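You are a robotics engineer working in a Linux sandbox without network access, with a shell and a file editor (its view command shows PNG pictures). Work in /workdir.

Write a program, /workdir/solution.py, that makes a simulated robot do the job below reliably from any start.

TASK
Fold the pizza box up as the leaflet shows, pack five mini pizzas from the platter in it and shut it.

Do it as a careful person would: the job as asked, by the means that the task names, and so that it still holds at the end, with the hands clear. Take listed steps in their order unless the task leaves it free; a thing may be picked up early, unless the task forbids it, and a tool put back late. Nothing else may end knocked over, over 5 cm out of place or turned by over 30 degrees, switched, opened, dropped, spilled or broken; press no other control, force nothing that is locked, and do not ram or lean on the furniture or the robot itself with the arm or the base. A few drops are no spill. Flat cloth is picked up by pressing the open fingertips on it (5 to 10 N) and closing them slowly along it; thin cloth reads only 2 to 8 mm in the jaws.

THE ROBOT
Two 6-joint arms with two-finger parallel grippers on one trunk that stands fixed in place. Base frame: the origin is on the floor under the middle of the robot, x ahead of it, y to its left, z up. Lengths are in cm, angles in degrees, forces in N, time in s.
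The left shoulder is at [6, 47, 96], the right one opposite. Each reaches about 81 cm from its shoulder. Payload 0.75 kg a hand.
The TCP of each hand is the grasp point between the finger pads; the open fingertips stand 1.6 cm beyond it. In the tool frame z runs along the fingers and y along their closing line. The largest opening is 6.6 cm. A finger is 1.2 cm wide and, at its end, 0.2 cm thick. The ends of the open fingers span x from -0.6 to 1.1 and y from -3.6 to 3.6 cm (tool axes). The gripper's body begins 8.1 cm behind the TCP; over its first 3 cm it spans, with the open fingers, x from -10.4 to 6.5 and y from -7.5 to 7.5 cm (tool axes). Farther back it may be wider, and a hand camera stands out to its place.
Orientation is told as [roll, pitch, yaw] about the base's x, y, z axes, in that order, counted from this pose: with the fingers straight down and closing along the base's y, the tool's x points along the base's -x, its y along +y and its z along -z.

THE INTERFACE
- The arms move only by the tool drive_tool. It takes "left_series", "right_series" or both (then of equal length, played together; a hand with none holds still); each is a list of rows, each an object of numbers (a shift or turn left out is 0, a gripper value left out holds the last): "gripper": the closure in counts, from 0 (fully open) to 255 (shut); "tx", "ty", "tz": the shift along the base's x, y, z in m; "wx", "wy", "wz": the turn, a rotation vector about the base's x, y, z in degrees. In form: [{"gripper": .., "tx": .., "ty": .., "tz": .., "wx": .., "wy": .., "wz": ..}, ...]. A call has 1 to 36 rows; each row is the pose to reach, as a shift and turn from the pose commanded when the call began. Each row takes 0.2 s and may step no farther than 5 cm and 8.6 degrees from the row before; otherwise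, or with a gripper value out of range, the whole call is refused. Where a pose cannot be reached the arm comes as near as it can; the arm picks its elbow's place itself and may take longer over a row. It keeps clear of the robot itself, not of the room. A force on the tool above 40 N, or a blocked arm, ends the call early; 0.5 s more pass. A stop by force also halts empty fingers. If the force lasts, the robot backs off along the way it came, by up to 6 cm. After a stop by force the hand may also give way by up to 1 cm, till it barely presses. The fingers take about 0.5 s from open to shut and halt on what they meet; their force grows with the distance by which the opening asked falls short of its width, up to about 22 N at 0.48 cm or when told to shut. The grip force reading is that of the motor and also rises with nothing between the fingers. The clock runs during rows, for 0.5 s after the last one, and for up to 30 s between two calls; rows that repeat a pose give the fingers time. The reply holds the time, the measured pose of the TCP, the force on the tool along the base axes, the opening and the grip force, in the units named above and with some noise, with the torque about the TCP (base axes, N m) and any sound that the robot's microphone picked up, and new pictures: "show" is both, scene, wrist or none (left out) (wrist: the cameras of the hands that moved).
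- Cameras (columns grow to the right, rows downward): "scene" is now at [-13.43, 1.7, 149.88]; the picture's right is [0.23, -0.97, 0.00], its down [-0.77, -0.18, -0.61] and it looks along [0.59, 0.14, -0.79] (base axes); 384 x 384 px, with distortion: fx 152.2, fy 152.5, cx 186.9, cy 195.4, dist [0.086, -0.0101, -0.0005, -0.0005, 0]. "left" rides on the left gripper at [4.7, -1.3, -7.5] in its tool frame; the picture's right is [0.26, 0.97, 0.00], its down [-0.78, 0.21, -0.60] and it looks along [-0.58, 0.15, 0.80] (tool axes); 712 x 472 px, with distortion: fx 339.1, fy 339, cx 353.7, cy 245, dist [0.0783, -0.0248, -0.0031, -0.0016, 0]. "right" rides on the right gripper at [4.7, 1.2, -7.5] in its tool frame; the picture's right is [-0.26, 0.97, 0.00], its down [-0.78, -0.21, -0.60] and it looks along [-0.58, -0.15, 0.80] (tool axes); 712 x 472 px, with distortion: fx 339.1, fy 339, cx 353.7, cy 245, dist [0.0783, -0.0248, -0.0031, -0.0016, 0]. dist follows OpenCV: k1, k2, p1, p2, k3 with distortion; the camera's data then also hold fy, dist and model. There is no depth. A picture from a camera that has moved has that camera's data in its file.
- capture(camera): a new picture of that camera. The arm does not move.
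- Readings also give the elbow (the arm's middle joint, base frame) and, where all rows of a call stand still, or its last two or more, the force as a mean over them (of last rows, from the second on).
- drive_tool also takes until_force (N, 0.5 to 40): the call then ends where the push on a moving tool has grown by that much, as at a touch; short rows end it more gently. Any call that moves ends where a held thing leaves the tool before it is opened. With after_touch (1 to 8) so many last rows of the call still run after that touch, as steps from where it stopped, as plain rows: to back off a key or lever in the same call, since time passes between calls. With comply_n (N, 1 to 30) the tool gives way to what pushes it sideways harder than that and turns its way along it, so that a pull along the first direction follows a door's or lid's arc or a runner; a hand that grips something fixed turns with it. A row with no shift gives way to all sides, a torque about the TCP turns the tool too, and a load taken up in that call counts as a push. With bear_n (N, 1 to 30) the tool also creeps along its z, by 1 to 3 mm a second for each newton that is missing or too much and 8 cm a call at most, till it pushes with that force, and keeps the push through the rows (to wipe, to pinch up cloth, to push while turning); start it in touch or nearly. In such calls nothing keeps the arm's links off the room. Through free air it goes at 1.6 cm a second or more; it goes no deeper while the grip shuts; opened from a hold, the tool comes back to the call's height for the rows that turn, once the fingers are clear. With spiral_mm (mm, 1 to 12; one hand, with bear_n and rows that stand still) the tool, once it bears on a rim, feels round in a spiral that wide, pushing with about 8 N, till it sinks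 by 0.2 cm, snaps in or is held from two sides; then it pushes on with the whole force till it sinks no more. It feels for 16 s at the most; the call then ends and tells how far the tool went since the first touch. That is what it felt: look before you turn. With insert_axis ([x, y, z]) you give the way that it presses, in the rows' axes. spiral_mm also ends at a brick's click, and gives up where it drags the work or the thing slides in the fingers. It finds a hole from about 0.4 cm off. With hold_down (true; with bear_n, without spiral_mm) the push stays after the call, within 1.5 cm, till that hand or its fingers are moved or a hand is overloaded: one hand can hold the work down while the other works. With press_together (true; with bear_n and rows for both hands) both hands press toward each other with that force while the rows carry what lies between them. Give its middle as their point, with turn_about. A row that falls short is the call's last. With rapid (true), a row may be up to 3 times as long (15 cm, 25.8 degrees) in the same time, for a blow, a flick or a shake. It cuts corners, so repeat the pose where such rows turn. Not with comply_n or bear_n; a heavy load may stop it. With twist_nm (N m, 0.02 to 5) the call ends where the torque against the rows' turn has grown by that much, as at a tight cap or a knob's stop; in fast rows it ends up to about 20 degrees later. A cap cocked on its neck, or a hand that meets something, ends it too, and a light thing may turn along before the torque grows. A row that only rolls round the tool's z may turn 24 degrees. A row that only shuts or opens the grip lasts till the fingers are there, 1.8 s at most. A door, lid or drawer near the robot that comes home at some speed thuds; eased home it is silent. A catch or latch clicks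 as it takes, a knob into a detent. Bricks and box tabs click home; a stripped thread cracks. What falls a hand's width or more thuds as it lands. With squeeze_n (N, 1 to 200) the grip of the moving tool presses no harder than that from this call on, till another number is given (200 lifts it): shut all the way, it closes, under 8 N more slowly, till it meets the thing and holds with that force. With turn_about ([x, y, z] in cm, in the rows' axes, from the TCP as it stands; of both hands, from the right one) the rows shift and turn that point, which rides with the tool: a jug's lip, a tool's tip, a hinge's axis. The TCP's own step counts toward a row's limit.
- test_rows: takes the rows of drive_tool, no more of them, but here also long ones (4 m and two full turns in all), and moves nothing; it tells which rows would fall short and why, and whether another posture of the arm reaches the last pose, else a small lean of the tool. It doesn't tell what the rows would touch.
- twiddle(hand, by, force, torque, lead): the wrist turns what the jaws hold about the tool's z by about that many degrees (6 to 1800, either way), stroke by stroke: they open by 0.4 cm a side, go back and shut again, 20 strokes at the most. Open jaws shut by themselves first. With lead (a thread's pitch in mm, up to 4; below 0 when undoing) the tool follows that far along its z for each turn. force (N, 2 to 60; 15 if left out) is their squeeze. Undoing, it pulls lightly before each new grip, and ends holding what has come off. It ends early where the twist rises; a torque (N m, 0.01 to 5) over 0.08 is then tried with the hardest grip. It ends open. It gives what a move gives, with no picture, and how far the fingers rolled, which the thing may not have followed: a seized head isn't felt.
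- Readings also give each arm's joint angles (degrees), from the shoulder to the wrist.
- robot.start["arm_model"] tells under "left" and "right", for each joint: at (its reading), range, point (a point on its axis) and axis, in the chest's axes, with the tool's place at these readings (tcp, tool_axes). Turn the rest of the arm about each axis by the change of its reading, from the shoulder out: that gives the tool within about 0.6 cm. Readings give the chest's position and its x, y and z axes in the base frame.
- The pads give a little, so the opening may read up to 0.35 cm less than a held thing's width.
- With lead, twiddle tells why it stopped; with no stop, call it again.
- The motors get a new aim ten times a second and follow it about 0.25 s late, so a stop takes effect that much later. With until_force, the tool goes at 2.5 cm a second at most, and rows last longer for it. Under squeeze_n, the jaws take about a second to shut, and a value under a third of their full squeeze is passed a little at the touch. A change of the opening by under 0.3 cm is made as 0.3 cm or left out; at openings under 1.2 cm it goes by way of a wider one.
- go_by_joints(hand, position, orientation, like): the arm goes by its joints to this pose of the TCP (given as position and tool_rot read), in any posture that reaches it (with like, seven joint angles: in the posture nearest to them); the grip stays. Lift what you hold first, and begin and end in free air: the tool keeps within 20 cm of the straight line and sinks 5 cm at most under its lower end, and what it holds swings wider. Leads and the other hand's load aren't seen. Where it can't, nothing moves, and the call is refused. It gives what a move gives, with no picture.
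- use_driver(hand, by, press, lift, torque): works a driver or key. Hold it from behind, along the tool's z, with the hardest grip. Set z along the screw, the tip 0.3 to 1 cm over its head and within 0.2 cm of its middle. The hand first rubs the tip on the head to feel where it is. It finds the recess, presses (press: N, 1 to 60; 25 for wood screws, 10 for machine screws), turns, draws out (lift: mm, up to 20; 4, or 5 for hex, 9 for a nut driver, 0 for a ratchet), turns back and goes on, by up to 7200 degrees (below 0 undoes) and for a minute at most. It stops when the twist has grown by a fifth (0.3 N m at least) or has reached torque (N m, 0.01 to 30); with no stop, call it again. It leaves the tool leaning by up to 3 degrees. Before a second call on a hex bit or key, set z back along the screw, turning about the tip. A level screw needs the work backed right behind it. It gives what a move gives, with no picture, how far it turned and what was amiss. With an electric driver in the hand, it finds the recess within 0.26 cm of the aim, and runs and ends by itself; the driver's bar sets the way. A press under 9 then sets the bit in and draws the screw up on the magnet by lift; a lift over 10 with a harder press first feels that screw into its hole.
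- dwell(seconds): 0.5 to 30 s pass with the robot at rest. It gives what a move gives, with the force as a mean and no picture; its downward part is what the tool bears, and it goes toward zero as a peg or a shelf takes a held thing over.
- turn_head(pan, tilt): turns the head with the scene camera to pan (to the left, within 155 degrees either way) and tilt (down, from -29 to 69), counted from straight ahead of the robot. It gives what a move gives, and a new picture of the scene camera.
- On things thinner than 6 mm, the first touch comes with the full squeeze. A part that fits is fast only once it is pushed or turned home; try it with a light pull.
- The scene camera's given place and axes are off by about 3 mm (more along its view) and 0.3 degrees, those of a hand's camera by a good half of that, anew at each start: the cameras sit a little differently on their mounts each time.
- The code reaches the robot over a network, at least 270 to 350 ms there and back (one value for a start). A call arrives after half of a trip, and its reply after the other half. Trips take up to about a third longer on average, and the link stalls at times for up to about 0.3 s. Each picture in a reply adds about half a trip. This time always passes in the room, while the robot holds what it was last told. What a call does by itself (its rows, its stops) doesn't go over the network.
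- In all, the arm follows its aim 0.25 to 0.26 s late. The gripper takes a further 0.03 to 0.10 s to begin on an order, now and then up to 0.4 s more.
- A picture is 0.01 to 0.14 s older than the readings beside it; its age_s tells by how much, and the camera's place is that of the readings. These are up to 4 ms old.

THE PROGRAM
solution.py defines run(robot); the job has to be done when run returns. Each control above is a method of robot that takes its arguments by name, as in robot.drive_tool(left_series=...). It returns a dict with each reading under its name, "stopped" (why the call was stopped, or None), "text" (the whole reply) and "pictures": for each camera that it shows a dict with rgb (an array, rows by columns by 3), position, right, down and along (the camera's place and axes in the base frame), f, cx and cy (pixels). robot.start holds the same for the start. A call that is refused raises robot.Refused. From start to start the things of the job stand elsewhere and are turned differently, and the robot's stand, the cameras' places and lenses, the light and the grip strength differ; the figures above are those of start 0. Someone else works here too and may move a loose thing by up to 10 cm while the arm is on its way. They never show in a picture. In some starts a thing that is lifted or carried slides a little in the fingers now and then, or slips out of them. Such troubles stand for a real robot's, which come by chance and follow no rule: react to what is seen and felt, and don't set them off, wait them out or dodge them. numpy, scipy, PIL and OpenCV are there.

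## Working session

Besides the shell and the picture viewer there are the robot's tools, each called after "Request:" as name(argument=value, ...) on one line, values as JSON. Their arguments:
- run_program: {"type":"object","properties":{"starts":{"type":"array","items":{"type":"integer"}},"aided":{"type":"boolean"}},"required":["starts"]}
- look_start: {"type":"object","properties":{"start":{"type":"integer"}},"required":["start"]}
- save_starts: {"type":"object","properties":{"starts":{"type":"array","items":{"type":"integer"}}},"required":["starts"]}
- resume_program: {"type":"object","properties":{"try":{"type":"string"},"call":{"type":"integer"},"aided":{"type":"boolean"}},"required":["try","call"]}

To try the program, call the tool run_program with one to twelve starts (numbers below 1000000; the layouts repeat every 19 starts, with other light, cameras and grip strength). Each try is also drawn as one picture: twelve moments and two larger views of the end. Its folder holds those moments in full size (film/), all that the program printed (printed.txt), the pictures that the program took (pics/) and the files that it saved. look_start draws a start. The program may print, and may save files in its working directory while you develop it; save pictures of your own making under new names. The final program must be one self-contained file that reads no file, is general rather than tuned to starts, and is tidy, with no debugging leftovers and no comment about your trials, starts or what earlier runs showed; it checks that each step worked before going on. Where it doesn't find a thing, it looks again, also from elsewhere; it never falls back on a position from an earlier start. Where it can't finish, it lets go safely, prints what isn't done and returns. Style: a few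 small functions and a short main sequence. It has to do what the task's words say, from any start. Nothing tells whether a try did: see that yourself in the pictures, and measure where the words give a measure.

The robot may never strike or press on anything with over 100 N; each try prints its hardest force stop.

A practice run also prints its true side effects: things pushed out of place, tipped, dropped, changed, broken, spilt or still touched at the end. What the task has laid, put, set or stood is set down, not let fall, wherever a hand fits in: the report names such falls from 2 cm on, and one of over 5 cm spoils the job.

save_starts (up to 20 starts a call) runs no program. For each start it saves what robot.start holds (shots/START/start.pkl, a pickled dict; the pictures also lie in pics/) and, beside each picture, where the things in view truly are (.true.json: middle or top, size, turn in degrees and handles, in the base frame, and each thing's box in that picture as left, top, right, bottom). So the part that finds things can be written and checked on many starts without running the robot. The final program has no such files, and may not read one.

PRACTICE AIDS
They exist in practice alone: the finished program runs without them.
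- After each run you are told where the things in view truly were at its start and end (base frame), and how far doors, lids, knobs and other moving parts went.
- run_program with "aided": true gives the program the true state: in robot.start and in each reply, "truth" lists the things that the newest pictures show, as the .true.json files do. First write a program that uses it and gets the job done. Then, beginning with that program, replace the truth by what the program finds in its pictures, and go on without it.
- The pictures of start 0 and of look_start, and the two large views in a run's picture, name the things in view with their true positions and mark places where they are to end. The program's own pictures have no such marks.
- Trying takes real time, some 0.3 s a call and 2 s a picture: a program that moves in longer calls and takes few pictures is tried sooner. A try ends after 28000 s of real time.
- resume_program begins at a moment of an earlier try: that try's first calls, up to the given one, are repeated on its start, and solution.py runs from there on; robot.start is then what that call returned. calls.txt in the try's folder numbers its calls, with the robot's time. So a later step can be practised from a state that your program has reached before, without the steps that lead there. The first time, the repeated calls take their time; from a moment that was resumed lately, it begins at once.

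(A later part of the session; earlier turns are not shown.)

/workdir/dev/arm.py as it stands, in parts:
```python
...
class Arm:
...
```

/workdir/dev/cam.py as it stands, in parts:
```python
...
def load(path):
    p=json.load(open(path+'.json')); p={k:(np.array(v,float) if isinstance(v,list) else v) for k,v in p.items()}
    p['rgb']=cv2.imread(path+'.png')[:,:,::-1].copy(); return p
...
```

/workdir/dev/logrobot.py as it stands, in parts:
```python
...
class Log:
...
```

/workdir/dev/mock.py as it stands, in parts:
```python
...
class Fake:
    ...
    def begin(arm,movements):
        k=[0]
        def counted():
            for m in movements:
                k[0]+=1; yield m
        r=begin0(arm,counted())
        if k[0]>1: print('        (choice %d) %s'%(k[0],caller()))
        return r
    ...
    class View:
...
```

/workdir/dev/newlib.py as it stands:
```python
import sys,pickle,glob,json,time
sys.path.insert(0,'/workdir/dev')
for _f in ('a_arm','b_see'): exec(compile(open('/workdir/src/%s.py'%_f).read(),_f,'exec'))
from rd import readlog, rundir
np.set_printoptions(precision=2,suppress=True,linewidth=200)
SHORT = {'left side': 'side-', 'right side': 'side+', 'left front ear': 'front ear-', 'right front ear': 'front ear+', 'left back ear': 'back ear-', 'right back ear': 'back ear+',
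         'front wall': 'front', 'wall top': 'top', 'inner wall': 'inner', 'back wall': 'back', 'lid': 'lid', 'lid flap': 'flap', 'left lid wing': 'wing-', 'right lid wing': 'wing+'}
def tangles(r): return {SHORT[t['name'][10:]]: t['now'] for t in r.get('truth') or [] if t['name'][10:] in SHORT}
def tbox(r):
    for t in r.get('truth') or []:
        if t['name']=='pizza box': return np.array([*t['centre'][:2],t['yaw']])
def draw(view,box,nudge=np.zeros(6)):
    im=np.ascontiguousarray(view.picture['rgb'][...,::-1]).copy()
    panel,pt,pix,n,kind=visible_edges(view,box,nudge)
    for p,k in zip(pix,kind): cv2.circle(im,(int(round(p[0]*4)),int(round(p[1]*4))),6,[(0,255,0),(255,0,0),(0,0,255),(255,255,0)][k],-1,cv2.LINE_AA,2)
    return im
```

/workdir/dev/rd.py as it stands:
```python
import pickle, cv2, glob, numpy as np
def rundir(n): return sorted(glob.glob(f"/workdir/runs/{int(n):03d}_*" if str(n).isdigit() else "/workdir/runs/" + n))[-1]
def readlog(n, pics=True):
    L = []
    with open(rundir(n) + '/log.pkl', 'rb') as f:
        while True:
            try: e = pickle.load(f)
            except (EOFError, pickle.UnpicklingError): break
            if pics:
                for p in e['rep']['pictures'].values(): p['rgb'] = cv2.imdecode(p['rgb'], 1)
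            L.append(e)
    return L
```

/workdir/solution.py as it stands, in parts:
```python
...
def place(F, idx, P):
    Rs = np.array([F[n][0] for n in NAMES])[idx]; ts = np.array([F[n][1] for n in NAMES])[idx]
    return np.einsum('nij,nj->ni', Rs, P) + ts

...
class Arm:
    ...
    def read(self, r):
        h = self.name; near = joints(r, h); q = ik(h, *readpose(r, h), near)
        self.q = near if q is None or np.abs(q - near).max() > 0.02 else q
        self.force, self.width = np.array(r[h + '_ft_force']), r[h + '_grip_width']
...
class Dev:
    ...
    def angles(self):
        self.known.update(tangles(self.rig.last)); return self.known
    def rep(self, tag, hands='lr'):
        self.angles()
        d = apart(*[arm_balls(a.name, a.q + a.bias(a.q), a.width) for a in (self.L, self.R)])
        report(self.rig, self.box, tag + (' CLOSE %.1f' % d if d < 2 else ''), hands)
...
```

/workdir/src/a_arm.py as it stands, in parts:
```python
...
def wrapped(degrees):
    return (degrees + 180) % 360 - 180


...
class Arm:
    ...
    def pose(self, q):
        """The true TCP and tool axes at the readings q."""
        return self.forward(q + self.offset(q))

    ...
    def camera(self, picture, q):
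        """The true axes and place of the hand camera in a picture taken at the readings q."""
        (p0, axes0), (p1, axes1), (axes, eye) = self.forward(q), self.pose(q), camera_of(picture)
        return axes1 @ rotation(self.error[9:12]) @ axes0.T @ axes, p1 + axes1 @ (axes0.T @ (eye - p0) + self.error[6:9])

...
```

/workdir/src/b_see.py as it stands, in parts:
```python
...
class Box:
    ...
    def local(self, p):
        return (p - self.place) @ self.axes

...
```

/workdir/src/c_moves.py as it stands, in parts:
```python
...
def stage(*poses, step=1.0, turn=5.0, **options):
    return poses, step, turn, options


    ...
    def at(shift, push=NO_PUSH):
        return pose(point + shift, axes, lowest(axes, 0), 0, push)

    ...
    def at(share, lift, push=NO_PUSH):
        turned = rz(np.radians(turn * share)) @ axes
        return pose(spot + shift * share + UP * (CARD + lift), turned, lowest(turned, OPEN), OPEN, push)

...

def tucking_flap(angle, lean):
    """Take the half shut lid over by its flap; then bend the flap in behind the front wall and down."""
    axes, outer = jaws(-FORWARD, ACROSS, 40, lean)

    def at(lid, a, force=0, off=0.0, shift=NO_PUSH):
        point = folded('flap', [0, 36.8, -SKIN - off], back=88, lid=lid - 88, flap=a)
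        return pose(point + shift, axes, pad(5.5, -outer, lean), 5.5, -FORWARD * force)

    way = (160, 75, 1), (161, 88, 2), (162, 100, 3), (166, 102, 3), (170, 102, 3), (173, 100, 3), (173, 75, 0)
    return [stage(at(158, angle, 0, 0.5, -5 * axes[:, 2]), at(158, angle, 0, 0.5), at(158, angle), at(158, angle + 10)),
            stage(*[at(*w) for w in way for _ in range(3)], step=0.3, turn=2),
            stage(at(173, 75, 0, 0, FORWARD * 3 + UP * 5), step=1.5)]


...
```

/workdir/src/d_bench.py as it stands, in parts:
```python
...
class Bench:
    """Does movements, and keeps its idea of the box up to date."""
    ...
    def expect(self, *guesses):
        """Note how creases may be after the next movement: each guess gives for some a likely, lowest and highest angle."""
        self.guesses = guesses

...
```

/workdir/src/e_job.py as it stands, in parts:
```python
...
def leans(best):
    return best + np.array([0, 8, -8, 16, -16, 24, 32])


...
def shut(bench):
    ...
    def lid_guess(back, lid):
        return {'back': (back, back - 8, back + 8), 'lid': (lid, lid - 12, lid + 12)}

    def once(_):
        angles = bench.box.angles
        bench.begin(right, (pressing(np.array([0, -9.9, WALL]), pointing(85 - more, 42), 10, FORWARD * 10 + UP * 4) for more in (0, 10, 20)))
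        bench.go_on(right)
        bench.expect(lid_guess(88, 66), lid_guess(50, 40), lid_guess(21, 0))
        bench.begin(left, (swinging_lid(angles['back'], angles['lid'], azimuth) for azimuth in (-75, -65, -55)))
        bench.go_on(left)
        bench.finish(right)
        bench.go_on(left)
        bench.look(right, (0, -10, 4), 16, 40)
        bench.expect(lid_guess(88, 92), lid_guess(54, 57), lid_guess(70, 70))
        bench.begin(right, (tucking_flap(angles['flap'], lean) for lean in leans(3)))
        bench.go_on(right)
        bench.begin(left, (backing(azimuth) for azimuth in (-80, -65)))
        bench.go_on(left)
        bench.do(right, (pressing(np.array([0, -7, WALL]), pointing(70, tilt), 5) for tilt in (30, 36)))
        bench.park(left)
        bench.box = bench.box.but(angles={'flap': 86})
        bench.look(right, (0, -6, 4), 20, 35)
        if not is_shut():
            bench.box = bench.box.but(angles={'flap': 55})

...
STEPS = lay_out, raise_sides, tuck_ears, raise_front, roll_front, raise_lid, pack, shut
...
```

```bash
cd /workdir; python3 - <<'EOF'
p='src/c_moves.py'; s=open(p).read()
s=s.replace('''def tucking_flap(angle, lean):''','''def tucking_flap(start, angle, lean):''')
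s=s.replace('''stage(at(158, angle, 0, 0.5, -5 * axes[:, 2]), at(158, angle, 0, 0.5), at(158, angle), at(158, angle + 10))''','''stage(at(start, angle, 0, 0.5, -5 * axes[:, 2]), at(start, angle, 0, 0.5), at(start, angle), at(158, angle + 10))''')
open(p,'w').write(s)
p='src/e_job.py'; s=open(p).read()
s=s.replace('''        bench.expect(lid_guess(88, 92), lid_guess(54, 57), lid_guess(70, 70))
        bench.begin(right, (tucking_flap(angles['flap'], lean) for lean in leans(3)))''','''        angles = bench.box.angles
        bench.expect(lid_guess(88, 92), lid_guess(54, 57), lid_guess(70, 70))
        bench.begin(right, (tucking_flap(angles['back'] + angles['lid'], angles['flap'], lean) for lean in leans(3)))''')
s=s.replace("bench.expect(lid_guess(88, 66), ","bench.expect(lid_guess(88, 70), ")
open(p,'w').write(s)
EOF
cat > dev/harness.py <<'EOF'


# ================================================================ DEV HARNESS
import pickle, traceback, sys
np.set_printoptions(precision=2, suppress=True, linewidth=200)
SHORT = {'left side': 'side-', 'right side': 'side+', 'left front ear': 'front ear-', 'right front ear': 'front ear+', 'left back ear': 'back ear-', 'right back ear': 'back ear+',
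         'front wall': 'front', 'wall top': 'top', 'inner wall': 'inner', 'back wall': 'back', 'lid': 'lid', 'lid flap': 'flap', 'left lid wing': 'wing-', 'right lid wing': 'wing+'}
def _ab(n): return n.replace('front ear', 'fe').replace('back ear', 'be')
_plain_run = run
def run(robot):
    log = Log(robot, LIMIT); base = RESUME[1] if RESUME else 0; last = {}
    put0 = log.put
    def put(name, kw, rep):
        last['rep'] = rep; put0(name, kw, rep)
        if rep.get('stopped') or 'heard' in rep.get('text', '') or 'out of reach' in rep.get('text', ''):
            print('  #%d %s' % (base + log.n - 1, rep.get('stopped') or ''), *[l[:120] for l in rep['text'].split('\n') if 'heard' in l or 'out of reach' in l])
    log.put = put
    def truth():
        T = last['rep'].get('truth') or []
        b = [np.array([*t['centre'][:2], t['yaw']]) for t in T if t['name'] == 'pizza box']
        return (b[0] if b else None), {SHORT[t['name'][10:]]: t['now'] for t in T if t['name'][10:] in SHORT}
    def state(bench):
        return dict(arms=[dict(vars(a)) for a in bench.rig.arms], heard=bench.rig.heard, todo=[bench.todo[a] for a in bench.rig.arms],
                    boxes=[b and (b.place, b.yaw, b.angles) for b in (bench.box, bench.home)], guesses=bench.guesses, step=last.get('step'),
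                    more={k: v for k, v in vars(bench).items() if k not in ('robot', 'rig', 'left', 'right', 'box', 'home', 'guesses', 'todo')})
    def save(bench): pickle.dump(state(bench), open('st_%03d.pkl' % (base + log.n - 1), 'wb'))
    def show(bench, what):
        b, a = truth(); box = bench.box
        err = '' if b is None else 'err %.2f %.2f %.1f' % (*(box.place[:2] - b[:2]), wrapped(box.yaw - b[2]))
        pairs = ['%s %.0f/%s' % (_ab(n), v, '%.0f' % a[n] if n in a else '?') for n, v in box.angles.items()
                 if n in last.get('unsure', ()) or abs(v - a.get(n, v)) > 4]
        print('#%d %.0fs %s (%.1f %.1f %.0f) %s %s | %s' % (base + log.n - 1, last.get('clock', 0), what, *box.place[:2], box.yaw, err, last.get('fit', ''), ' '.join(pairs)), flush=True)
        last['fit'] = ''
    def caller(): return [f.name for f in traceback.extract_stack()[:-2] if f.name not in ('<lambda>', 'insist')][-1]
    look0, search0, track0, insist0, calib0, fit0 = Bench.look, Bench.search, track, Bench.insist, calibrate, fit_arms
    def look(self, *a, **k):
        last['unsure'] = [n for g in self.guesses for n in g]
        log.note = dict(look=state(self), args=(a[0].name, a[1:]))
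        try: return look0(self, *a, **k)
        finally: last['clock'] = last['rep'].get('clock', 0); show(self, caller()); save(self)
    def search(self, *a, **k):
        try: return search0(self, *a, **k)
        finally: show(self, 'search')
    def tracked(*a, **k):
        f = track0(*a, **k); last['fit'] = last.get('fit', '') + '[%d %.2f]' % (f.count, f.agreement); return f
    def calib(bench, arms):
        try: calib0(bench, arms)
        finally:
            show(bench, 'calibrated z %.2f' % bench.box.place[2])
            for a in arms: print('   ', a.name, np.degrees(a.error[:6]), a.error[6:9], np.degrees(a.error[9:]), a.softness[:, 1:3].ravel())
    def fitted(arms, sights, box):
        r = fit0(arms, sights, box); print('    misfit', ' '.join('%s%.1f' % (s[0].name[0], m) for s, m in zip(sights, r[1]))); return r
    Bench.look, Bench.search = look, search; globals().update(track=tracked, calibrate=calib, fit_arms=fitted)
    init0 = Bench.__init__
    def init(self, robot):
        init0(self, robot); last['bench'] = self
        if RESUME:
            s = pickle.load(open(RESUME[0] + '/st_%03d.pkl' % RESUME[1], 'rb'))
            for a, d, t in zip(self.rig.arms, s['arms'], s['todo']): vars(a).update(d); self.todo[a] = t
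            self.box, self.home = [b and Box(*b) for b in s['boxes']]; self.guesses, self.rig.heard = s['guesses'], s['heard']; vars(self).update(s['more'])
    Bench.__init__ = init
    names = [s.__name__ for s in STEPS]
    first = names.index(RESUME[2]) if RESUME else 0
    def wrap(step):
        def go(bench):
            last['step'] = step.__name__; save(bench); print('== %s at #%d' % (step.__name__, base + log.n - 1), flush=True); step(bench)
        go.__name__ = step.__name__; return go
    globals()['STEPS'] = [wrap(s) for s in STEPS[first:names.index(UNTIL) + 1 if UNTIL else None]]
    try: _plain_run(log)
    except Exception: traceback.print_exc(file=sys.stdout)
    r = log.capture(camera='scene'); b, a = truth()
    print('END', b, ' '.join('%s %.0f' % (_ab(n), v) for n, v in a.items()))
EOF
cat > dev/mk.sh <<'EOF'
#!/bin/bash
# dev/mk.sh [UNTIL-step|-] [run call step]   |  dev/mk.sh plain
cd /workdir
cat src/[a-e]_*.py > solution.py
[ "$1" = plain ] && exit
U=None; [ -n "$1" ] && [ "$1" != - ] && U="'$1'"
R=None; [ -n "$2" ] && R="('$(ls -d /workdir/runs/$2* | tail -1)', $3, '$4')"
{ echo; cat dev/logrobot.py; echo "LIMIT, UNTIL, RESUME = ${LIMIT:-4500}, $U, $R"; cat dev/harness.py; [ -n "$EXTRA" ] && cat $EXTRA; } >> solution.py
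python3 -c "import solution" && echo built
EOF
chmod +x dev/mk.sh; dev/mk.sh raise_sides; timeout 300 python3 dev/mock.py 12 1 2 3 4 5 6 7 9 11 13 14 18 2>&1 | grep -v choice | cut -c1-150 | head -60
```

```text
built
start 12
  right fly shut/once                rows  13 hands   8.3 box  -0.3 lid/0          low 11.8 deck 17.3 q5   32..  36 q3> 99 BOX 
12 done calls 308 clock 850 pics 53 
start 1
  right fly shut/once                rows  13 hands   8.3 box  -0.3 lid/0          low 11.8 deck 17.3 q5   32..  36 q3> 99 BOX 
1 done calls 308 clock 848 pics 53 
start 2
  right fly shut/once                rows  13 hands   8.3 box  -0.3 lid/0          low 11.8 deck 17.3 q5   32..  36 q3> 99 BOX 
2 done calls 308 clock 849 pics 53 
start 3
  right fly shut/once                rows  13 hands   8.3 box  -0.3 lid/0          low 11.8 deck 17.3 q5   32..  36 q3> 99 BOX 
3 done calls 308 clock 847 pics 53 
start 4
  right fly shut/once                rows  13 hands   8.3 box  -0.3 lid/0          low 11.8 deck 17.3 q5   32..  36 q3> 99 BOX 
4 done calls 308 clock 852 pics 53 
start 5
  right fly shut/once                rows  13 hands   8.3 box  -0.3 lid/0          low 11.8 deck 17.3 q5   32..  36 q3> 99 BOX 
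5 done calls 308 clock 848 pics 53 
start 6
  right fly shut/once                rows  13 hands   8.3 box  -0.3 lid/0          low 11.8 deck 17.3 q5   32..  36 q3> 99 BOX 
6 done calls 308 clock 851 pics 53 
start 7
TROUBLE 7 lay_out out of the left hand's reach
start 9
  right one_more/pack_one            rows   7 hands  59.0 box  23.0 side-/8        low  9.2 deck  1.2 q5   10..  26 q3>156 DECK 
  right one_more/pack_one            rows   6 hands  60.5 box  23.0 side-/8        low  9.2 deck  1.2 q5   10..  10 q3>158 DECK 
  right fly shut/once                rows  13 hands   8.3 box  -0.3 lid/0          low 11.8 deck 17.3 q5   32..  36 q3> 99 BOX 
9 done calls 308 clock 859 pics 53 
start 11
  right fly shut/once                rows  13 hands   8.3 box  -0.3 lid/0          low 11.8 deck 17.3 q5   32..  36 q3> 99 BOX 
11 done calls 308 clock 852 pics 53 
start 13
  right fly shut/once                rows  13 hands   8.3 box  -0.3 lid/0          low 11.8 deck 17.3 q5   32..  36 q3> 99 BOX 
13 done calls 308 clock 852 pics 53 
start 14
  right fly shut/once                rows  13 hands   8.3 box  -0.3 lid/0          low 11.8 deck 17.3 q5   32..  36 q3> 99 BOX 
14 done calls 308 clock 851 pics 53 
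start 18
  right fly shut/once                rows  13 hands   8.3 box  -0.3 lid/0          low 11.8 deck 17.3 q5   32..  36 q3> 99 BOX 
18 done calls 308 clock 855 pics 53 
```

Request:
run_program(starts=[12,2,6,13], aided=true)

```text
start 12: the program ran to its end; ended at 252 s after 96 calls; force stops 0; side effects: none; picture: runs/038_start12/film.png
truly, at the start (base frame, cm): pizza box middle [40.1, 6.6, 74.1], turned -1.0 degrees; mini pizza middle [35.9, -25.5, 76.0], turned -84.0 degrees; pizza box inside top [40.1, 6.8, 74.3], turned -1.0 degrees; mini pizza middle [43.7, -29.0, 76.0], turned 136.0 degrees; mini pizza middle [28.6, -31.5, 76.0], turned -14.0 degrees; mini pizza middle [44.2, -38.4, 76.0], turned 66.0 degrees; mini pizza middle [36.4, -35.0, 76.0], turned -154.0 degrees; pizza box left front ear middle [27.9, -5.9, 74.1], turned to -0.0 degrees (shut 90.0, open 0.0); pizza box left side middle [28.1, 6.8, 74.1], turned to 0.0 degrees (shut 90.0, open 0.0); pizza box front wall middle [39.9, -6.0, 74.1], turned to -0.0 degrees (shut 90.0, open 0.0); pizza box wall top middle [39.9, -8.7, 74.1], turned to -0.0 degrees (shut 90.0, open 0.0); pizza box inner wall middle [39.9, -11.4, 74.1], turned to 0.0 degrees (shut 90.0, open 0.0); pizza box left back ear middle [28.3, 19.3, 74.1], turned to 0.0 degrees (shut 90.0, open 0.0); pizza box right front ear middle [52.0, -6.3, 74.1], turned to -0.0 degrees (shut 90.0, open 0.0); pizza box back wall middle [40.3, 19.2, 74.1], turned to -0.0 degrees (shut 90.0, open 0.0); pizza box right side middle [52.2, 6.4, 74.1], turned to 0.0 degrees (shut 90.0, open 0.0)
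truly, at the end (base frame, cm): pizza box middle [41.2, 5.8, 74.2], turned -1.0 degrees; mini pizza middle [35.9, -25.5, 76.0], turned -84.0 degrees; pizza box inside top [41.2, 5.9, 74.3], turned -1.0 degrees; mini pizza middle [43.7, -29.0, 76.0], turned 136.0 degrees; mini pizza middle [28.6, -31.5, 76.0], turned -14.0 degrees; mini pizza middle [44.2, -38.4, 76.0], turned 66.0 degrees; mini pizza middle [36.4, -35.0, 76.0], turned -154.0 degrees; platter middle [38.1, -31.1, 74.6], turned 66.0 degrees; pizza box left lid wing middle [30.5, 30.9, 74.2], turned to 0.0 degrees (shut 90.0, open 0.0); pizza box lid middle [41.5, 30.4, 74.1], turned to 0.0 degrees (shut 90.0, open 0.0); pizza box left back ear middle [29.3, 18.4, 74.2], turned to 0.0 degrees (shut 90.0, open 0.0); pizza box lid flap middle [41.7, 42.0, 74.1], turned to 0.0 degrees (shut 90.0, open 0.0); pizza box back wall middle [41.4, 18.3, 74.1], turned to 0.0 degrees (shut 90.0, open 0.0); pizza box inner wall middle [40.9, -12.2, 74.4], turned to -0.7 degrees (shut 90.0, open 0.0); pizza box right lid wing middle [52.6, 30.5, 74.2], turned to 0.0 degrees (shut 90.0, open 0.0); pizza box left front ear middle [29.0, -6.8, 74.2], turned to 0.0 degrees (shut 90.0, open 0.0)
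truly, parts that move: pizza box left front ear turns from 90 (shut) to 0 (open) degrees: -0 at the start, -0 to -0 on the way, 0 at the end; pizza box left side turns from 90 (shut) to 0 (open) degrees: 0 at the start, 0 to 0 on the way, 0 at the end; pizza box front wall turns from 90 (shut) to 0 (open) degrees: -0 at the start, -0.1 to -0 on the way, -0 at the end; pizza box wall top turns from 90 (shut) to 0 (open) degrees: -0 at the start, -0 to 20.2 on the way, 4.7 at the end; pizza box inner wall turns from 90 (shut) to 0 (open) degrees: 0 at the start, -1.3 to 14.9 on the way, -0.7 at the end; pizza box left back ear turns from 90 (shut) to 0 (open) degrees: 0 at the start, 0 to 0 on the way, 0 at the end; pizza box right front ear turns from 90 (shut) to 0 (open) degrees: -0 at the start, -0 to -0 on the way, 0 at the end; pizza box back wall turns from 90 (shut) to 0 (open) degrees: -0 at the start, -0 to -0 on the way, 0 at the end
== lay_out at #0
#5 0s search (41.5 6.5 0) err 1.40 -0.10 1.0  | 
    misfit l0.7 l0.2 l1.2 l0.4
    misfit l0.2 l0.3 l0.2 l0.2
#19 0s search (41.0 6.5 -3) err 0.90 -0.10 -2.1  | 
    misfit l0.5 l0.3 l0.2 l1.2 l0.2
    misfit l0.2 l0.2 l0.2 l0.3 l0.3 l0.2
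#32 0s calibrated z 73.97 (40.2 7.1 -0) err 0.07 0.47 0.8  | 
    left [ 0.02  0.05  0.08 -1.85  1.18 -2.29] [ 0.1  -0.22  0.03] [ 0.   -0.06  0.03  0.01 -0.04] [1.06 0.85 1.02 1.01]
#38 97s drag (41.2 6.1 -0) err 0.03 0.41 1.0 [104 0.61] | 
    misfit l0.3 l0.3 l0.2 l0.3 l0.4 l0.2 r0.3 r0.2 r0.3 r0.3 r0.2
    misfit l0.3 l0.2 l0.2 l0.3 l0.2 l0.2 r0.3 r0.2 r0.3 r0.2 r0.2
#64 97s calibrated z 74.04 (41.2 6.3 -0) err 0.04 0.59 0.9  | 
    left [-0.11 -0.05  0.09 -1.82  1.3  -2.37] [ 0.1  -0.19  0.04] [ 0.04 -0.05  0.03  0.01 -0.08] [1.05 0.87 1.02 1.  ]
    right [ 0.09  0.06 -0.27  1.99 -2.   -2.79] [ 0.04  0.03 -0.03] [-0.    0.02 -0.02  0.01  0.02] [1.13 0.61 0.92 0.69]
== raise_sides at #64
#71 188s once (41.3 6.3 -0) err 0.09 0.58 1.0 [103 0.63] | top -0/0
#78 207s once (41.3 6.3 -0) err 0.11 0.62 1.0 [103 0.63] | top -1/0
#85 226s once (41.3 6.2 -0) err 0.05 0.53 0.9 [106 0.63] | top 2/4
#92 244s once (41.3 6.3 -0) err 0.10 0.50 1.0 [104 0.62] | top 4/5
Stopped: could not fold the inner. Not done: raise sides.
END [41.2  5.8 -1. ] wing- 0 lid 0 be- 0 flap 0 back 0 inner -1 wing+ 0 fe- 0

start 2: the program ran to its end; ended at 191 s after 86 calls; force stops 0; side effects: none; picture: runs/038_start2/film.png
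truly, at the start (base frame, cm): pizza box middle [36.3, 11.6, 74.1], turned -23.0 degrees; mini pizza middle [43.3, -40.2, 76.0], turned 39.0 degrees; pizza box inside top [36.4, 11.8, 74.3], turned -23.0 degrees; mini pizza middle [47.2, -31.7, 76.0], turned 109.0 degrees; mini pizza middle [41.8, -25.0, 76.0], turned -111.0 degrees; mini pizza middle [32.6, -26.9, 76.0], turned -41.0 degrees; mini pizza middle [37.9, -33.6, 76.0], turned 179.0 degrees; pizza box front wall middle [31.4, 0.1, 74.1], turned to -0.0 degrees (shut 90.0, open 0.0); pizza box wall top middle [30.3, -2.4, 74.1], turned to -0.0 degrees (shut 90.0, open 0.0); pizza box inner wall middle [29.2, -4.9, 74.1], turned to 0.0 degrees (shut 90.0, open 0.0); pizza box right front ear middle [42.4, -4.8, 74.1], turned to -0.0 degrees (shut 90.0, open 0.0); pizza box right side middle [47.4, 6.9, 74.1], turned to 0.0 degrees (shut 90.0, open 0.0); pizza box left side middle [25.2, 16.4, 74.1], turned to 0.0 degrees (shut 90.0, open 0.0); platter middle [41.2, -30.9, 74.6], turned 39.0 degrees; pizza box back wall middle [41.3, 23.2, 74.1], turned to -0.0 degrees (shut 90.0, open 0.0); pizza box right back ear middle [52.3, 18.4, 74.1], turned to 0.0 degrees (shut 90.0, open 0.0)
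truly, at the end (base frame, cm): pizza box middle [38.9, 6.4, 74.1], turned -21.0 degrees; mini pizza middle [43.3, -40.2, 76.0], turned 39.0 degrees; pizza box inside top [39.0, 6.6, 74.3], turned -21.0 degrees; mini pizza middle [47.2, -31.7, 76.0], turned 109.0 degrees; mini pizza middle [41.8, -25.0, 76.0], turned -111.0 degrees; mini pizza middle [32.6, -26.9, 76.0], turned -41.0 degrees; mini pizza middle [37.9, -33.6, 76.0], turned 179.0 degrees; pizza box left lid wing middle [37.5, 33.7, 74.2], turned to 0.0 degrees (shut 90.0, open 0.0); pizza box left back ear middle [32.2, 22.4, 74.2], turned to 0.1 degrees (shut 90.0, open 0.0); platter middle [41.2, -30.9, 74.6], turned 39.0 degrees; pizza box lid middle [47.8, 29.4, 74.2], turned to -0.0 degrees (shut 90.0, open 0.0); pizza box back wall middle [43.4, 18.2, 74.2], turned to 0.0 degrees (shut 90.0, open 0.0); pizza box left side middle [27.7, 10.7, 74.2], turned to 0.1 degrees (shut 90.0, open 0.0); pizza box inner wall middle [32.5, -10.4, 74.2], turned to -0.0 degrees (shut 90.0, open 0.0); pizza box lid flap middle [51.9, 40.3, 74.1], turned to 0.0 degrees (shut 90.0, open 0.0); pizza box wall top middle [33.4, -7.9, 74.2], turned to -0.0 degrees (shut 90.0, open 0.0)
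truly, parts that move: pizza box front wall turns from 90 (shut) to 0 (open) degrees: -0 at the start, -0 to -0 on the way, 0 at the end; pizza box wall top turns from 90 (shut) to 0 (open) degrees: -0 at the start, -0 to -0 on the way, -0 at the end; pizza box inner wall turns from 90 (shut) to 0 (open) degrees: 0 at the start, 0 to 0 on the way, -0 at the end; pizza box right front ear turns from 90 (shut) to 0 (open) degrees: -0 at the start, -0 to -0 on the way, -0 at the end; pizza box right side turns from 90 (shut) to 0 (open) degrees: 0 at the start, 0 to 0.1 on the way, 0.1 at the end; pizza box left side turns from 90 (shut) to 0 (open) degrees: 0 at the start, 0 to 0.1 on the way, 0.1 at the end; pizza box back wall turns from 90 (shut) to 0 (open) degrees: -0 at the start, -0 to -0 on the way, 0 at the end; pizza box right back ear turns from 90 (shut) to 0 (open) degrees: 0 at the start, 0 to 0.2 on the way, 0.2 at the end
== lay_out at #0
#5 0s search (36.5 11.0 -24) err 0.20 -0.60 -1.0  | 
    misfit l0.4 l0.2 l0.3 l0.4 l0.3 l0.4
    misfit l0.3 l0.2 l0.3 l0.4 l0.3 l0.4
#18 0s calibrated z 74.23 (37.0 11.2 -23) err 0.70 -0.43 -0.3  | 
    left [ 0.02  0.04 -0.79  1.06 -0.99 -0.6 ] [-0.04  0.04  0.05] [ 0.03 -0.07  0.    0.02 -0.04] [0.97 1.1  1.1  1.11]
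#26 63s drag (38.7 7.8 -22) err 0.58 -0.31 0.3 [7 0.00][115 0.76] | 
#34 80s drag (39.1 6.8 -21) err 0.56 -0.37 -0.3 [9 0.01][114 0.79] | 
#42 98s drag (39.3 6.4 -21) err 0.55 -0.40 -0.0 [9 0.01][109 0.76] | 
#50 115s drag (39.4 6.3 -21) err 0.58 -0.33 0.1 [10 0.01][112 0.78] | 
#58 132s drag (39.4 6.2 -21) err 0.61 -0.37 0.1 [10 0.01][109 0.79] | 
#66 150s drag (39.4 6.2 -21) err 0.51 -0.31 0.1 [11 0.01][105 0.76] | 
#74 167s drag (39.5 6.1 -21) err 0.60 -0.41 0.1 [12 0.02][107 0.76] | 
#82 184s drag (39.5 6.1 -21) err 0.61 -0.34 0.2 [10 0.01][107 0.77] | 
Stopped: could not slide the box into place. Not done: lay out, raise sides.
END [ 38.9   6.4 -21. ] wing- 0 be- 0 lid -0 back 0 side- 0 inner -0 flap 0 top -0

start 6: the program ran to its end; ended at 161 s after 70 calls; force stops 0; side effects: none; picture: runs/038_start6/film.png
truly, at the start (base frame, cm): pizza box middle [46.6, 15.2, 74.1], turned -12.0 degrees; mini pizza middle [50.6, -31.6, 76.0], turned -154.0 degrees; pizza box inside top [46.7, 15.4, 74.3], turned -12.0 degrees; mini pizza middle [50.1, -22.2, 76.0], turned -84.0 degrees; mini pizza middle [58.3, -35.1, 76.0], turned 66.0 degrees; mini pizza middle [42.8, -28.1, 76.0], turned -14.0 degrees; mini pizza middle [57.9, -25.7, 76.0], turned 136.0 degrees; platter middle [52.3, -27.8, 74.6], turned 66.0 degrees; pizza box left front ear middle [32.1, 5.3, 74.1], turned to -0.0 degrees (shut 90.0, open 0.0); pizza box wall top middle [43.4, 0.2, 74.1], turned to -0.0 degrees (shut 90.0, open 0.0); pizza box inner wall middle [42.8, -2.4, 74.1], turned to 0.0 degrees (shut 90.0, open 0.0); pizza box front wall middle [44.0, 2.9, 74.1], turned to -0.0 degrees (shut 90.0, open 0.0); pizza box left side middle [34.8, 17.7, 74.1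], turned to 0.0 degrees (shut 90.0, open 0.0); pizza box right front ear middle [55.7, 0.2, 74.1], turned to -0.0 degrees (shut 90.0, open 0.0); pizza box left back ear middle [37.5, 30.0, 74.1], turned to 0.0 degrees (shut 90.0, open 0.0); pizza box right side middle [58.4, 12.6, 74.1], turned to 0.0 degrees (shut 90.0, open 0.0)
truly, at the end (base frame, cm): pizza box middle [41.5, 8.0, 74.2], turned -12.0 degrees; mini pizza middle [50.6, -31.6, 76.0], turned -154.0 degrees; pizza box inside top [41.5, 8.2, 74.3], turned -12.0 degrees; mini pizza middle [50.1, -22.2, 76.0], turned -84.0 degrees; mini pizza middle [58.3, -35.1, 76.0], turned 66.0 degrees; mini pizza middle [42.8, -28.1, 76.0], turned -14.0 degrees; mini pizza middle [57.9, -25.7, 76.0], turned 136.0 degrees; pizza box left lid wing middle [35.8, 34.7, 74.2], turned to 0.0 degrees (shut 90.0, open 0.0); pizza box left back ear middle [32.3, 22.7, 74.2], turned to 0.2 degrees (shut 90.0, open 0.0); pizza box lid middle [46.5, 32.1, 74.1], turned to 0.0 degrees (shut 90.0, open 0.0); pizza box back wall middle [44.1, 20.3, 74.1], turned to -0.0 degrees (shut 90.0, open 0.0); pizza box left side middle [29.7, 10.5, 74.2], turned to 0.0 degrees (shut 90.0, open 0.0); pizza box lid flap middle [48.9, 43.5, 74.1], turned to 0.0 degrees (shut 90.0, open 0.0); platter middle [52.3, -27.8, 74.6], turned 66.0 degrees; pizza box inner wall middle [37.8, -9.6, 74.2], turned to -0.0 degrees (shut 90.0, open 0.0); pizza box right lid wing middle [57.5, 30.2, 74.2], turned to 0.0 degrees (shut 90.0, open 0.0)
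truly, parts that move: pizza box left front ear turns from 90 (shut) to 0 (open) degrees: -0 at the start, -0 to -0 on the way, 0 at the end; pizza box wall top turns from 90 (shut) to 0 (open) degrees: -0 at the start, -0 to -0 on the way, -0 at the end; pizza box inner wall turns from 90 (shut) to 0 (open) degrees: 0 at the start, 0 to 0 on the way, -0 at the end; pizza box front wall turns from 90 (shut) to 0 (open) degrees: -0 at the start, -0 to 0.1 on the way, 0.1 at the end; pizza box left side turns from 90 (shut) to 0 (open) degrees: 0 at the start, 0 to 0 on the way, 0 at the end; pizza box right front ear turns from 90 (shut) to 0 (open) degrees: -0 at the start, -0 to -0 on the way, -0 at the end; pizza box left back ear turns from 90 (shut) to 0 (open) degrees: 0 at the start, 0 to 0.2 on the way, 0.2 at the end; pizza box right side turns from 90 (shut) to 0 (open) degrees: 0 at the start, 0 to 0.1 on the way, 0.1 at the end
== lay_out at #0
#5 0s search (47.0 15.5 -12) err 0.40 0.30 0.0  | 
    misfit l0.8 l0.3 l0.6 l0.4 l0.4
    misfit l0.8 l0.3 l0.4 l0.4 l0.3
#18 0s calibrated z 73.98 (46.6 14.7 -13) err -0.05 -0.53 -0.8  | 
    left [-0.04  0.34 -0.88  1.35  0.8   0.03] [ 0.11  0.05 -0.04] [ 0.11 -0.14 -0.01 -0.04  0.11] [1.04 1.06 1.06 0.98]
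#24 60s drag (43.2 9.8 -13) err -0.15 -0.55 -0.5 [98 0.58] | 
#30 73s drag (41.7 7.9 -13) err -0.16 -0.64 -0.6 [86 0.41] | 
#36 87s drag (41.5 7.6 -13) err -0.19 -0.67 -0.6 [95 0.58] | 
#42 100s drag (41.5 7.6 -13) err -0.19 -0.63 -0.5 [96 0.63] | 
#48 114s drag (41.4 7.5 -12) err -0.22 -0.63 -0.4 [92 0.50] | 
#54 127s drag (41.4 7.4 -12) err -0.14 -0.67 -0.4 [92 0.51] | 
#60 141s drag (41.3 7.4 -12) err -0.16 -0.57 -0.4 [91 0.49] | 
#66 154s drag (41.3 7.4 -12) err -0.15 -0.62 -0.4 [92 0.45] | 
Stopped: could not slide the box into place. Not done: lay out, raise sides.
END [ 41.5   8.  -12. ] wing- 0 be- 0 lid 0 back -0 side- 0 flap 0 inner -0 wing+ 0

start 13: the program ran to its end; ended at 125 s after 50 calls; force stops 0; side effects: none; picture: runs/038_start13/film.png
truly, at the start (base frame, cm): pizza box middle [40.6, 9.8, 74.1], turned 18.0 degrees; mini pizza middle [59.3, -31.4, 76.0], turned 120.0 degrees; pizza box inside top [40.6, 10.0, 74.3], turned 18.0 degrees; mini pizza middle [50.6, -35.0, 76.0], turned -170.0 degrees; mini pizza middle [52.7, -25.8, 76.0], turned -100.0 degrees; mini pizza middle [44.1, -29.5, 76.0], turned -30.0 degrees; mini pizza middle [57.1, -40.5, 76.0], turned 50.0 degrees; pizza box left side middle [29.1, 6.1, 74.1], turned to 0.0 degrees (shut 90.0, open 0.0); pizza box left front ear middle [33.0, -6.0, 74.1], turned to -0.0 degrees (shut 90.0, open 0.0); pizza box front wall middle [44.4, -2.2, 74.1], turned to -0.0 degrees (shut 90.0, open 0.0); pizza box wall top middle [45.3, -4.8, 74.1], turned to -0.0 degrees (shut 90.0, open 0.0); pizza box inner wall middle [46.1, -7.3, 74.1], turned to 0.0 degrees (shut 90.0, open 0.0); pizza box left back ear middle [25.3, 18.1, 74.1], turned to 0.0 degrees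 (shut 90.0, open 0.0); pizza box back wall middle [36.8, 21.8, 74.1], turned to -0.0 degrees (shut 90.0, open 0.0); pizza box right side middle [52.1, 13.5, 74.1], turned to 0.0 degrees (shut 90.0, open 0.0); pizza box right front ear middle [56.0, 1.3, 74.1], turned to -0.0 degrees (shut 90.0, open 0.0)
truly, at the end (base frame, cm): pizza box middle [40.6, 9.8, 74.1], turned 18.0 degrees; mini pizza middle [59.3, -31.4, 76.0], turned 120.0 degrees; pizza box inside top [40.6, 10.0, 74.3], turned 18.0 degrees; mini pizza middle [50.6, -35.0, 76.0], turned -170.0 degrees; mini pizza middle [52.7, -25.8, 76.0], turned -100.0 degrees; mini pizza middle [44.1, -29.5, 76.0], turned -30.0 degrees; mini pizza middle [57.1, -40.5, 76.0], turned 50.0 degrees; pizza box lid middle [33.1, 33.3, 74.1], turned to 0.0 degrees (shut 90.0, open 0.0); pizza box left lid wing middle [22.5, 30.2, 74.1], turned to 0.0 degrees (shut 90.0, open 0.0); pizza box back wall middle [36.8, 21.8, 74.1], turned to -0.0 degrees (shut 90.0, open 0.0); pizza box lid flap middle [29.6, 44.3, 74.1], turned to 0.0 degrees (shut 90.0, open 0.0); pizza box right lid wing middle [43.6, 36.9, 74.1], turned to 0.0 degrees (shut 90.0, open 0.0); pizza box left back ear middle [25.3, 18.1, 74.1], turned to 0.0 degrees (shut 90.0, open 0.0); pizza box right back ear middle [48.3, 25.4, 74.1], turned to 0.0 degrees (shut 90.0, open 0.0); platter middle [53.3, -31.8, 74.6], turned 50.0 degrees; pizza box left front ear middle [33.0, -6.0, 74.1], turned to -0.0 degrees (shut 90.0, open 0.0)
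truly, parts that move: pizza box left side turns from 90 (shut) to 0 (open) degrees: 0 at the start, 0 to 0 on the way, 0 at the end; pizza box left front ear turns from 90 (shut) to 0 (open) degrees: -0 at the start, -0 to -0 on the way, -0 at the end; pizza box front wall turns from 90 (shut) to 0 (open) degrees: -0 at the start, -0 to -0 on the way, -0 at the end; pizza box wall top turns from 90 (shut) to 0 (open) degrees: -0 at the start, -0 to -0 on the way, -0 at the end; pizza box inner wall turns from 90 (shut) to 0 (open) degrees: 0 at the start, 0 to 0 on the way, 0 at the end; pizza box left back ear turns from 90 (shut) to 0 (open) degrees: 0 at the start, 0 to 0 on the way, 0 at the end; pizza box back wall turns from 90 (shut) to 0 (open) degrees: -0 at the start, -0 to -0 on the way, -0 at the end; pizza box right side turns from 90 (shut) to 0 (open) degrees: 0 at the start, 0 to 0 on the way, 0 at the end
== lay_out at #0
#5 0s search (40.5 10.5 18) err -0.10 0.70 0.0  | 
    misfit l0.3 l0.4 l0.3 l0.3
    misfit l0.2 l0.3 l0.2
#19 0s search (40.5 10.5 17) err -0.10 0.70 -0.8  | 
    misfit l0.6 l0.3 l0.4 l0.8 l0.4
    misfit l0.2 l0.3 l0.2 l0.3
#33 0s search (40.5 10.5 17) err -0.10 0.70 -0.6  | 
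    misfit l0.5 l0.4 l0.7 l0.2
    misfit l0.2 l0.3 l0.1 l0.2
#47 0s search (40.5 10.5 17) err -0.10 0.70 -0.7  | 
#47 0s calibrated z 74.07 (40.5 10.5 17) err -0.10 0.70 -0.7  | 
    left [-0.05  0.02  0.22  0.66  1.31  3.22] [-0.2   0.06  0.04] [-0.05 -0.07 -0.02  0.01 -0.02] [1.   1.01 1.08 1.15]
Stopped: could not get a steady sight of the blank. Not done: lay out, raise sides.
END [40.6  9.8 18. ] lid 0 wing- 0 back -0 flap 0 wing+ 0 be- 0 be+ 0 fe- -0
```

```bash
cd /workdir
cat > dev/t_calls.py <<'EOF'
from newlib import *
L=readlog(sys.argv[1],False); a,b=int(sys.argv[2]),int(sys.argv[3]); keys=sys.argv[4].split(',') if len(sys.argv)>4 else []
import os
base=int(os.environ.get('BASE',0))
sts=sorted(glob.glob(rundir(sys.argv[1])+'/st_*.pkl'))
for e in L[a-base:b-base+1]:
    n=e['n']+base; r=e['rep']
    if 'left_position' not in r: print(n,e['name']); continue
    S=pickle.load(open(([s for s in sts if int(s[-7:-4])<n] or sts)[-1],'rb')); box=Box(*S['boxes'][0]); out=''
    for i,h in enumerate(('left','right')):
        if h+'_series' in e['kw']:
            arm=Arm(h,r); arm.error=S['arms'][i]['error']; p,R=arm.pose(arm.q); w=r[h+'_grip_width']
            tips=[box.local(p+R@np.array([0.3,s*w/2,TIP])) for s in (-1,1)]
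            out+='%s %d rows tips %s %s F%s w%.2f/%.0f '%(h[0],len(e['kw'][h+'_series']),tips[0],tips[1],np.round(np.array(r[h+'_ft_force'])@box.axes),w,r[h+'_finger_force'])
    t=tangles(r); tb=tbox(r)
    print(n,e['name'][:5],out,' '.join('%s %.0f'%(k,t[k]) for k in keys if k in t),'' if tb is None else tb,r['stopped'] or '')
EOF
cd dev; python3 t_calls.py 038_start12 65 92 top,inner
```

```text
65 drive r 12 rows tips [  0.23 -20.87   7.09] [  0.26 -14.28   7.38] F[-5. -5.  1.] w6.59/0  top 0 inner -0 [41.2  5.7 -1. ] 
66 drive r 12 rows tips [  0.48 -20.74   0.09] [  0.51 -14.15   0.38] F[-1. -1. 24.] w6.59/0  top 0 inner -0 [41.1  5.7 -1. ] 
67 drive r 3 rows tips [  0.49 -20.73   0.09] [  0.5  -14.22   0.38] F[-3. -9. 26.] w6.51/8  top 0 inner -0 [41.1  5.6 -1. ] 
68 drive r 9 rows tips [  0.41 -19.07   2.82] [  0.44 -14.18   0.4 ] F[-2. -8. 22.] w5.46/0  top 0 inner -0 [41.1  5.6 -1. ] 
69 drive r 14 rows tips [  0.46 -20.03   9.5 ] [  0.44 -14.19   6.44] F[ 1.  1. -4.] w6.59/0  top 0 inner -0 [41.2  5.7 -1. ] 
70 drive r 12 rows tips [ -2.96 -23.6   14.75] [ -7.78 -19.1   14.75] F[ 5.  5. -1.] w6.59/0  top 0 inner -0 [41.2  5.7 -1. ] 
71 drive r 1 rows tips [ -3.01 -23.64  14.72] [ -7.82 -19.13  14.73] F[ 6.  5. -2.] w6.59/0  top 0 inner -0 [41.2  5.7 -1. ] 
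72 drive r 9 rows tips [  0.44 -20.92   7.2 ] [  0.4  -14.34   7.48] F[-6. -6.  0.] w6.59/0  top 0 inner -0 [41.2  5.7 -1. ] 
73 drive r 12 rows tips [  0.55 -20.81   0.11] [  0.58 -14.23   0.4 ] F[ 3.  3. 27.] w6.59/0  top 0 inner -0 [41.2  5.7 -1. ] 
74 drive r 3 rows tips [  0.55 -20.79   0.11] [  0.59 -14.35   0.39] F[ -4. -10.  26.] w6.44/8  top 0 inner -0 [41.2  5.6 -1. ] 
75 drive r 9 rows tips [  0.54 -19.19   2.82] [  0.56 -14.34   0.4 ] F[ -3. -10.  22.] w5.42/0  top 0 inner -0 [41.2  5.6 -1. ] 
76 drive r 14 rows tips [  0.48 -20.21   9.51] [  0.48 -14.37   6.45] F[ 1.  1. -3.] w6.59/0  top 0 inner -0 [41.2  5.7 -1. ] 
77 drive r 12 rows tips [ -2.99 -23.56  14.77] [ -7.8  -19.06  14.78] F[ 5.  5. -1.] w6.59/0  top 0 inner -0 [41.2  5.7 -1. ] 
78 drive r 1 rows tips [ -2.98 -23.57  14.79] [ -7.8  -19.07  14.8 ] F[ 4.  6. -1.] w6.59/0  top 0 inner -0 [41.2  5.7 -1. ] 
79 drive r 9 rows tips [  0.27 -20.96   7.02] [  0.23 -14.37   7.29] F[-6. -6.  1.] w6.59/0  top 0 inner -0 [41.2  5.7 -1. ] 
80 drive r 12 rows tips [  0.57 -20.79   0.09] [  0.61 -14.25   0.38] F[ 4.  3. 26.] w6.55/0  top 0 inner -0 [41.2  5.7 -1. ] 
81 drive r 3 rows tips [  0.56 -20.78   0.09] [  0.61 -14.32   0.37] F[ -3. -10.  24.] w6.47/7  top 0 inner -0 [41.2  5.7 -1. ] 
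82 drive r 9 rows tips [  0.45 -19.36   2.92] [  0.56 -14.3    0.4 ] F[ -2. -10.  23.] w5.66/7  top 20 inner 15 [41.2  5.7 -1. ] 
83 drive r 14 rows tips [  0.46 -20.03   9.5 ] [  0.45 -14.32   6.53] F[ 1.  2. -4.] w6.44/0  top 4 inner -1 [41.2  5.7 -1. ] 
84 drive r 12 rows tips [ -2.98 -23.48  14.8 ] [ -7.69 -19.09  14.81] F[ 5.  5. -2.] w6.44/0  top 4 inner -1 [41.2  5.7 -1. ] 
85 drive r 1 rows tips [ -3.06 -23.55  14.77] [ -7.77 -19.16  14.78] F[ 5.  5. -2.] w6.44/0  top 4 inner -1 [41.2  5.7 -1. ] 
86 drive r 9 rows tips [  0.43 -20.73   7.06] [  0.42 -14.3    7.31] F[-6. -6.  0.] w6.44/0  top 4 inner -1 [41.2  5.7 -1. ] 
87 drive r 12 rows tips [  0.43 -20.8    0.08] [  0.45 -14.36   0.36] F[ 1. -0. 25.] w6.44/0  top 4 inner -1 [41.2  5.7 -1. ] 
88 drive r 3 rows tips [  0.4  -20.31   0.11] [  0.47 -14.42   0.38] F[-0. -6. 23.] w5.89/5  top 4 inner -1 [41.2  5.6 -1. ] 
89 drive r 8 rows tips [  0.37 -19.54   2.57] [  0.46 -14.39   0.41] F[ -4. -11.  24.] w5.58/4  top 20 inner 13 [41.2  5.6 -1. ] 
90 drive r 14 rows tips [  0.38 -20.33   9.03] [  0.35 -14.43   6.44] F[ 1.  0. -4.] w6.44/0  top 5 inner -1 [41.2  5.8 -1. ] 
91 drive r 12 rows tips [ -3.09 -23.58  14.71] [ -7.77 -19.16  14.68] F[ 5.  5. -1.] w6.44/0  top 5 inner -1 [41.2  5.8 -1. ] 
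92 drive r 1 rows tips [ -3.11 -23.61  14.71] [ -7.8  -19.19  14.69] F[ 4.  5. -2.] w6.44/0  top 5 inner -1 [41.2  5.8 -1. ] 
```

```bash
cd /workdir; cat > dev/t_cal.py <<'EOF'
from newlib import *
run=sys.argv[1]; a,b=int(sys.argv[2]),int(sys.argv[3]); L=readlog(run)
S=pickle.load(open(sorted(glob.glob(rundir(run)+'/st_*.pkl'))[-1],'rb'))
tb=tbox(L[0]['rep']); box=Box([tb[0],tb[1],74],tb[2]); ims=[]
for e in L[a:b+1]:
    for h,pic in e['rep']['pictures'].items():
        if h=='scene': continue
        arm=Arm(h,e['rep']); v=View(pic,*arm.camera(pic,arm.q))
        f=Fit(v,box,(4,1.5),(0.001,0.001),{},(50,30,16,8,5,4)); print(e['n'],f.count,round(f.agreement,2),np.degrees(f.nudge[:3]),f.nudge[3:])
        ims.append(cv2.resize(draw(v,f.box,f.nudge),None,fx=0.6,fy=0.6,interpolation=cv2.INTER_AREA))
while len(ims)%3: ims.append(ims[0]*0)
cv2.imwrite('/workdir/tmp/o.png',np.vstack([np.hstack(ims[i:i+3]) for i in range(0,len(ims),3)]))
EOF
cd dev; python3 t_cal.py 038_start13 6 18
```

```text
7 88 0.52 [0.14 1.32 4.29] [-0.11 -0.08 -0.2 ]
9 47 0.49 [0.5  1.07 4.03] [ 0.3   0.34 -0.3 ]
11 96 0.6 [-0.15  2.35  4.05] [ 0.15  0.52 -0.21]
13 59 0.63 [-0.99  2.37  3.22] [ 0.59  0.67 -0.25]
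15 62 0.2 [0.84 1.68 4.2 ] [ 0.39  0.54 -0.24]
17 106 0.19 [-0.26  2.3   4.09] [ 0.15  0.18 -0.11]
```

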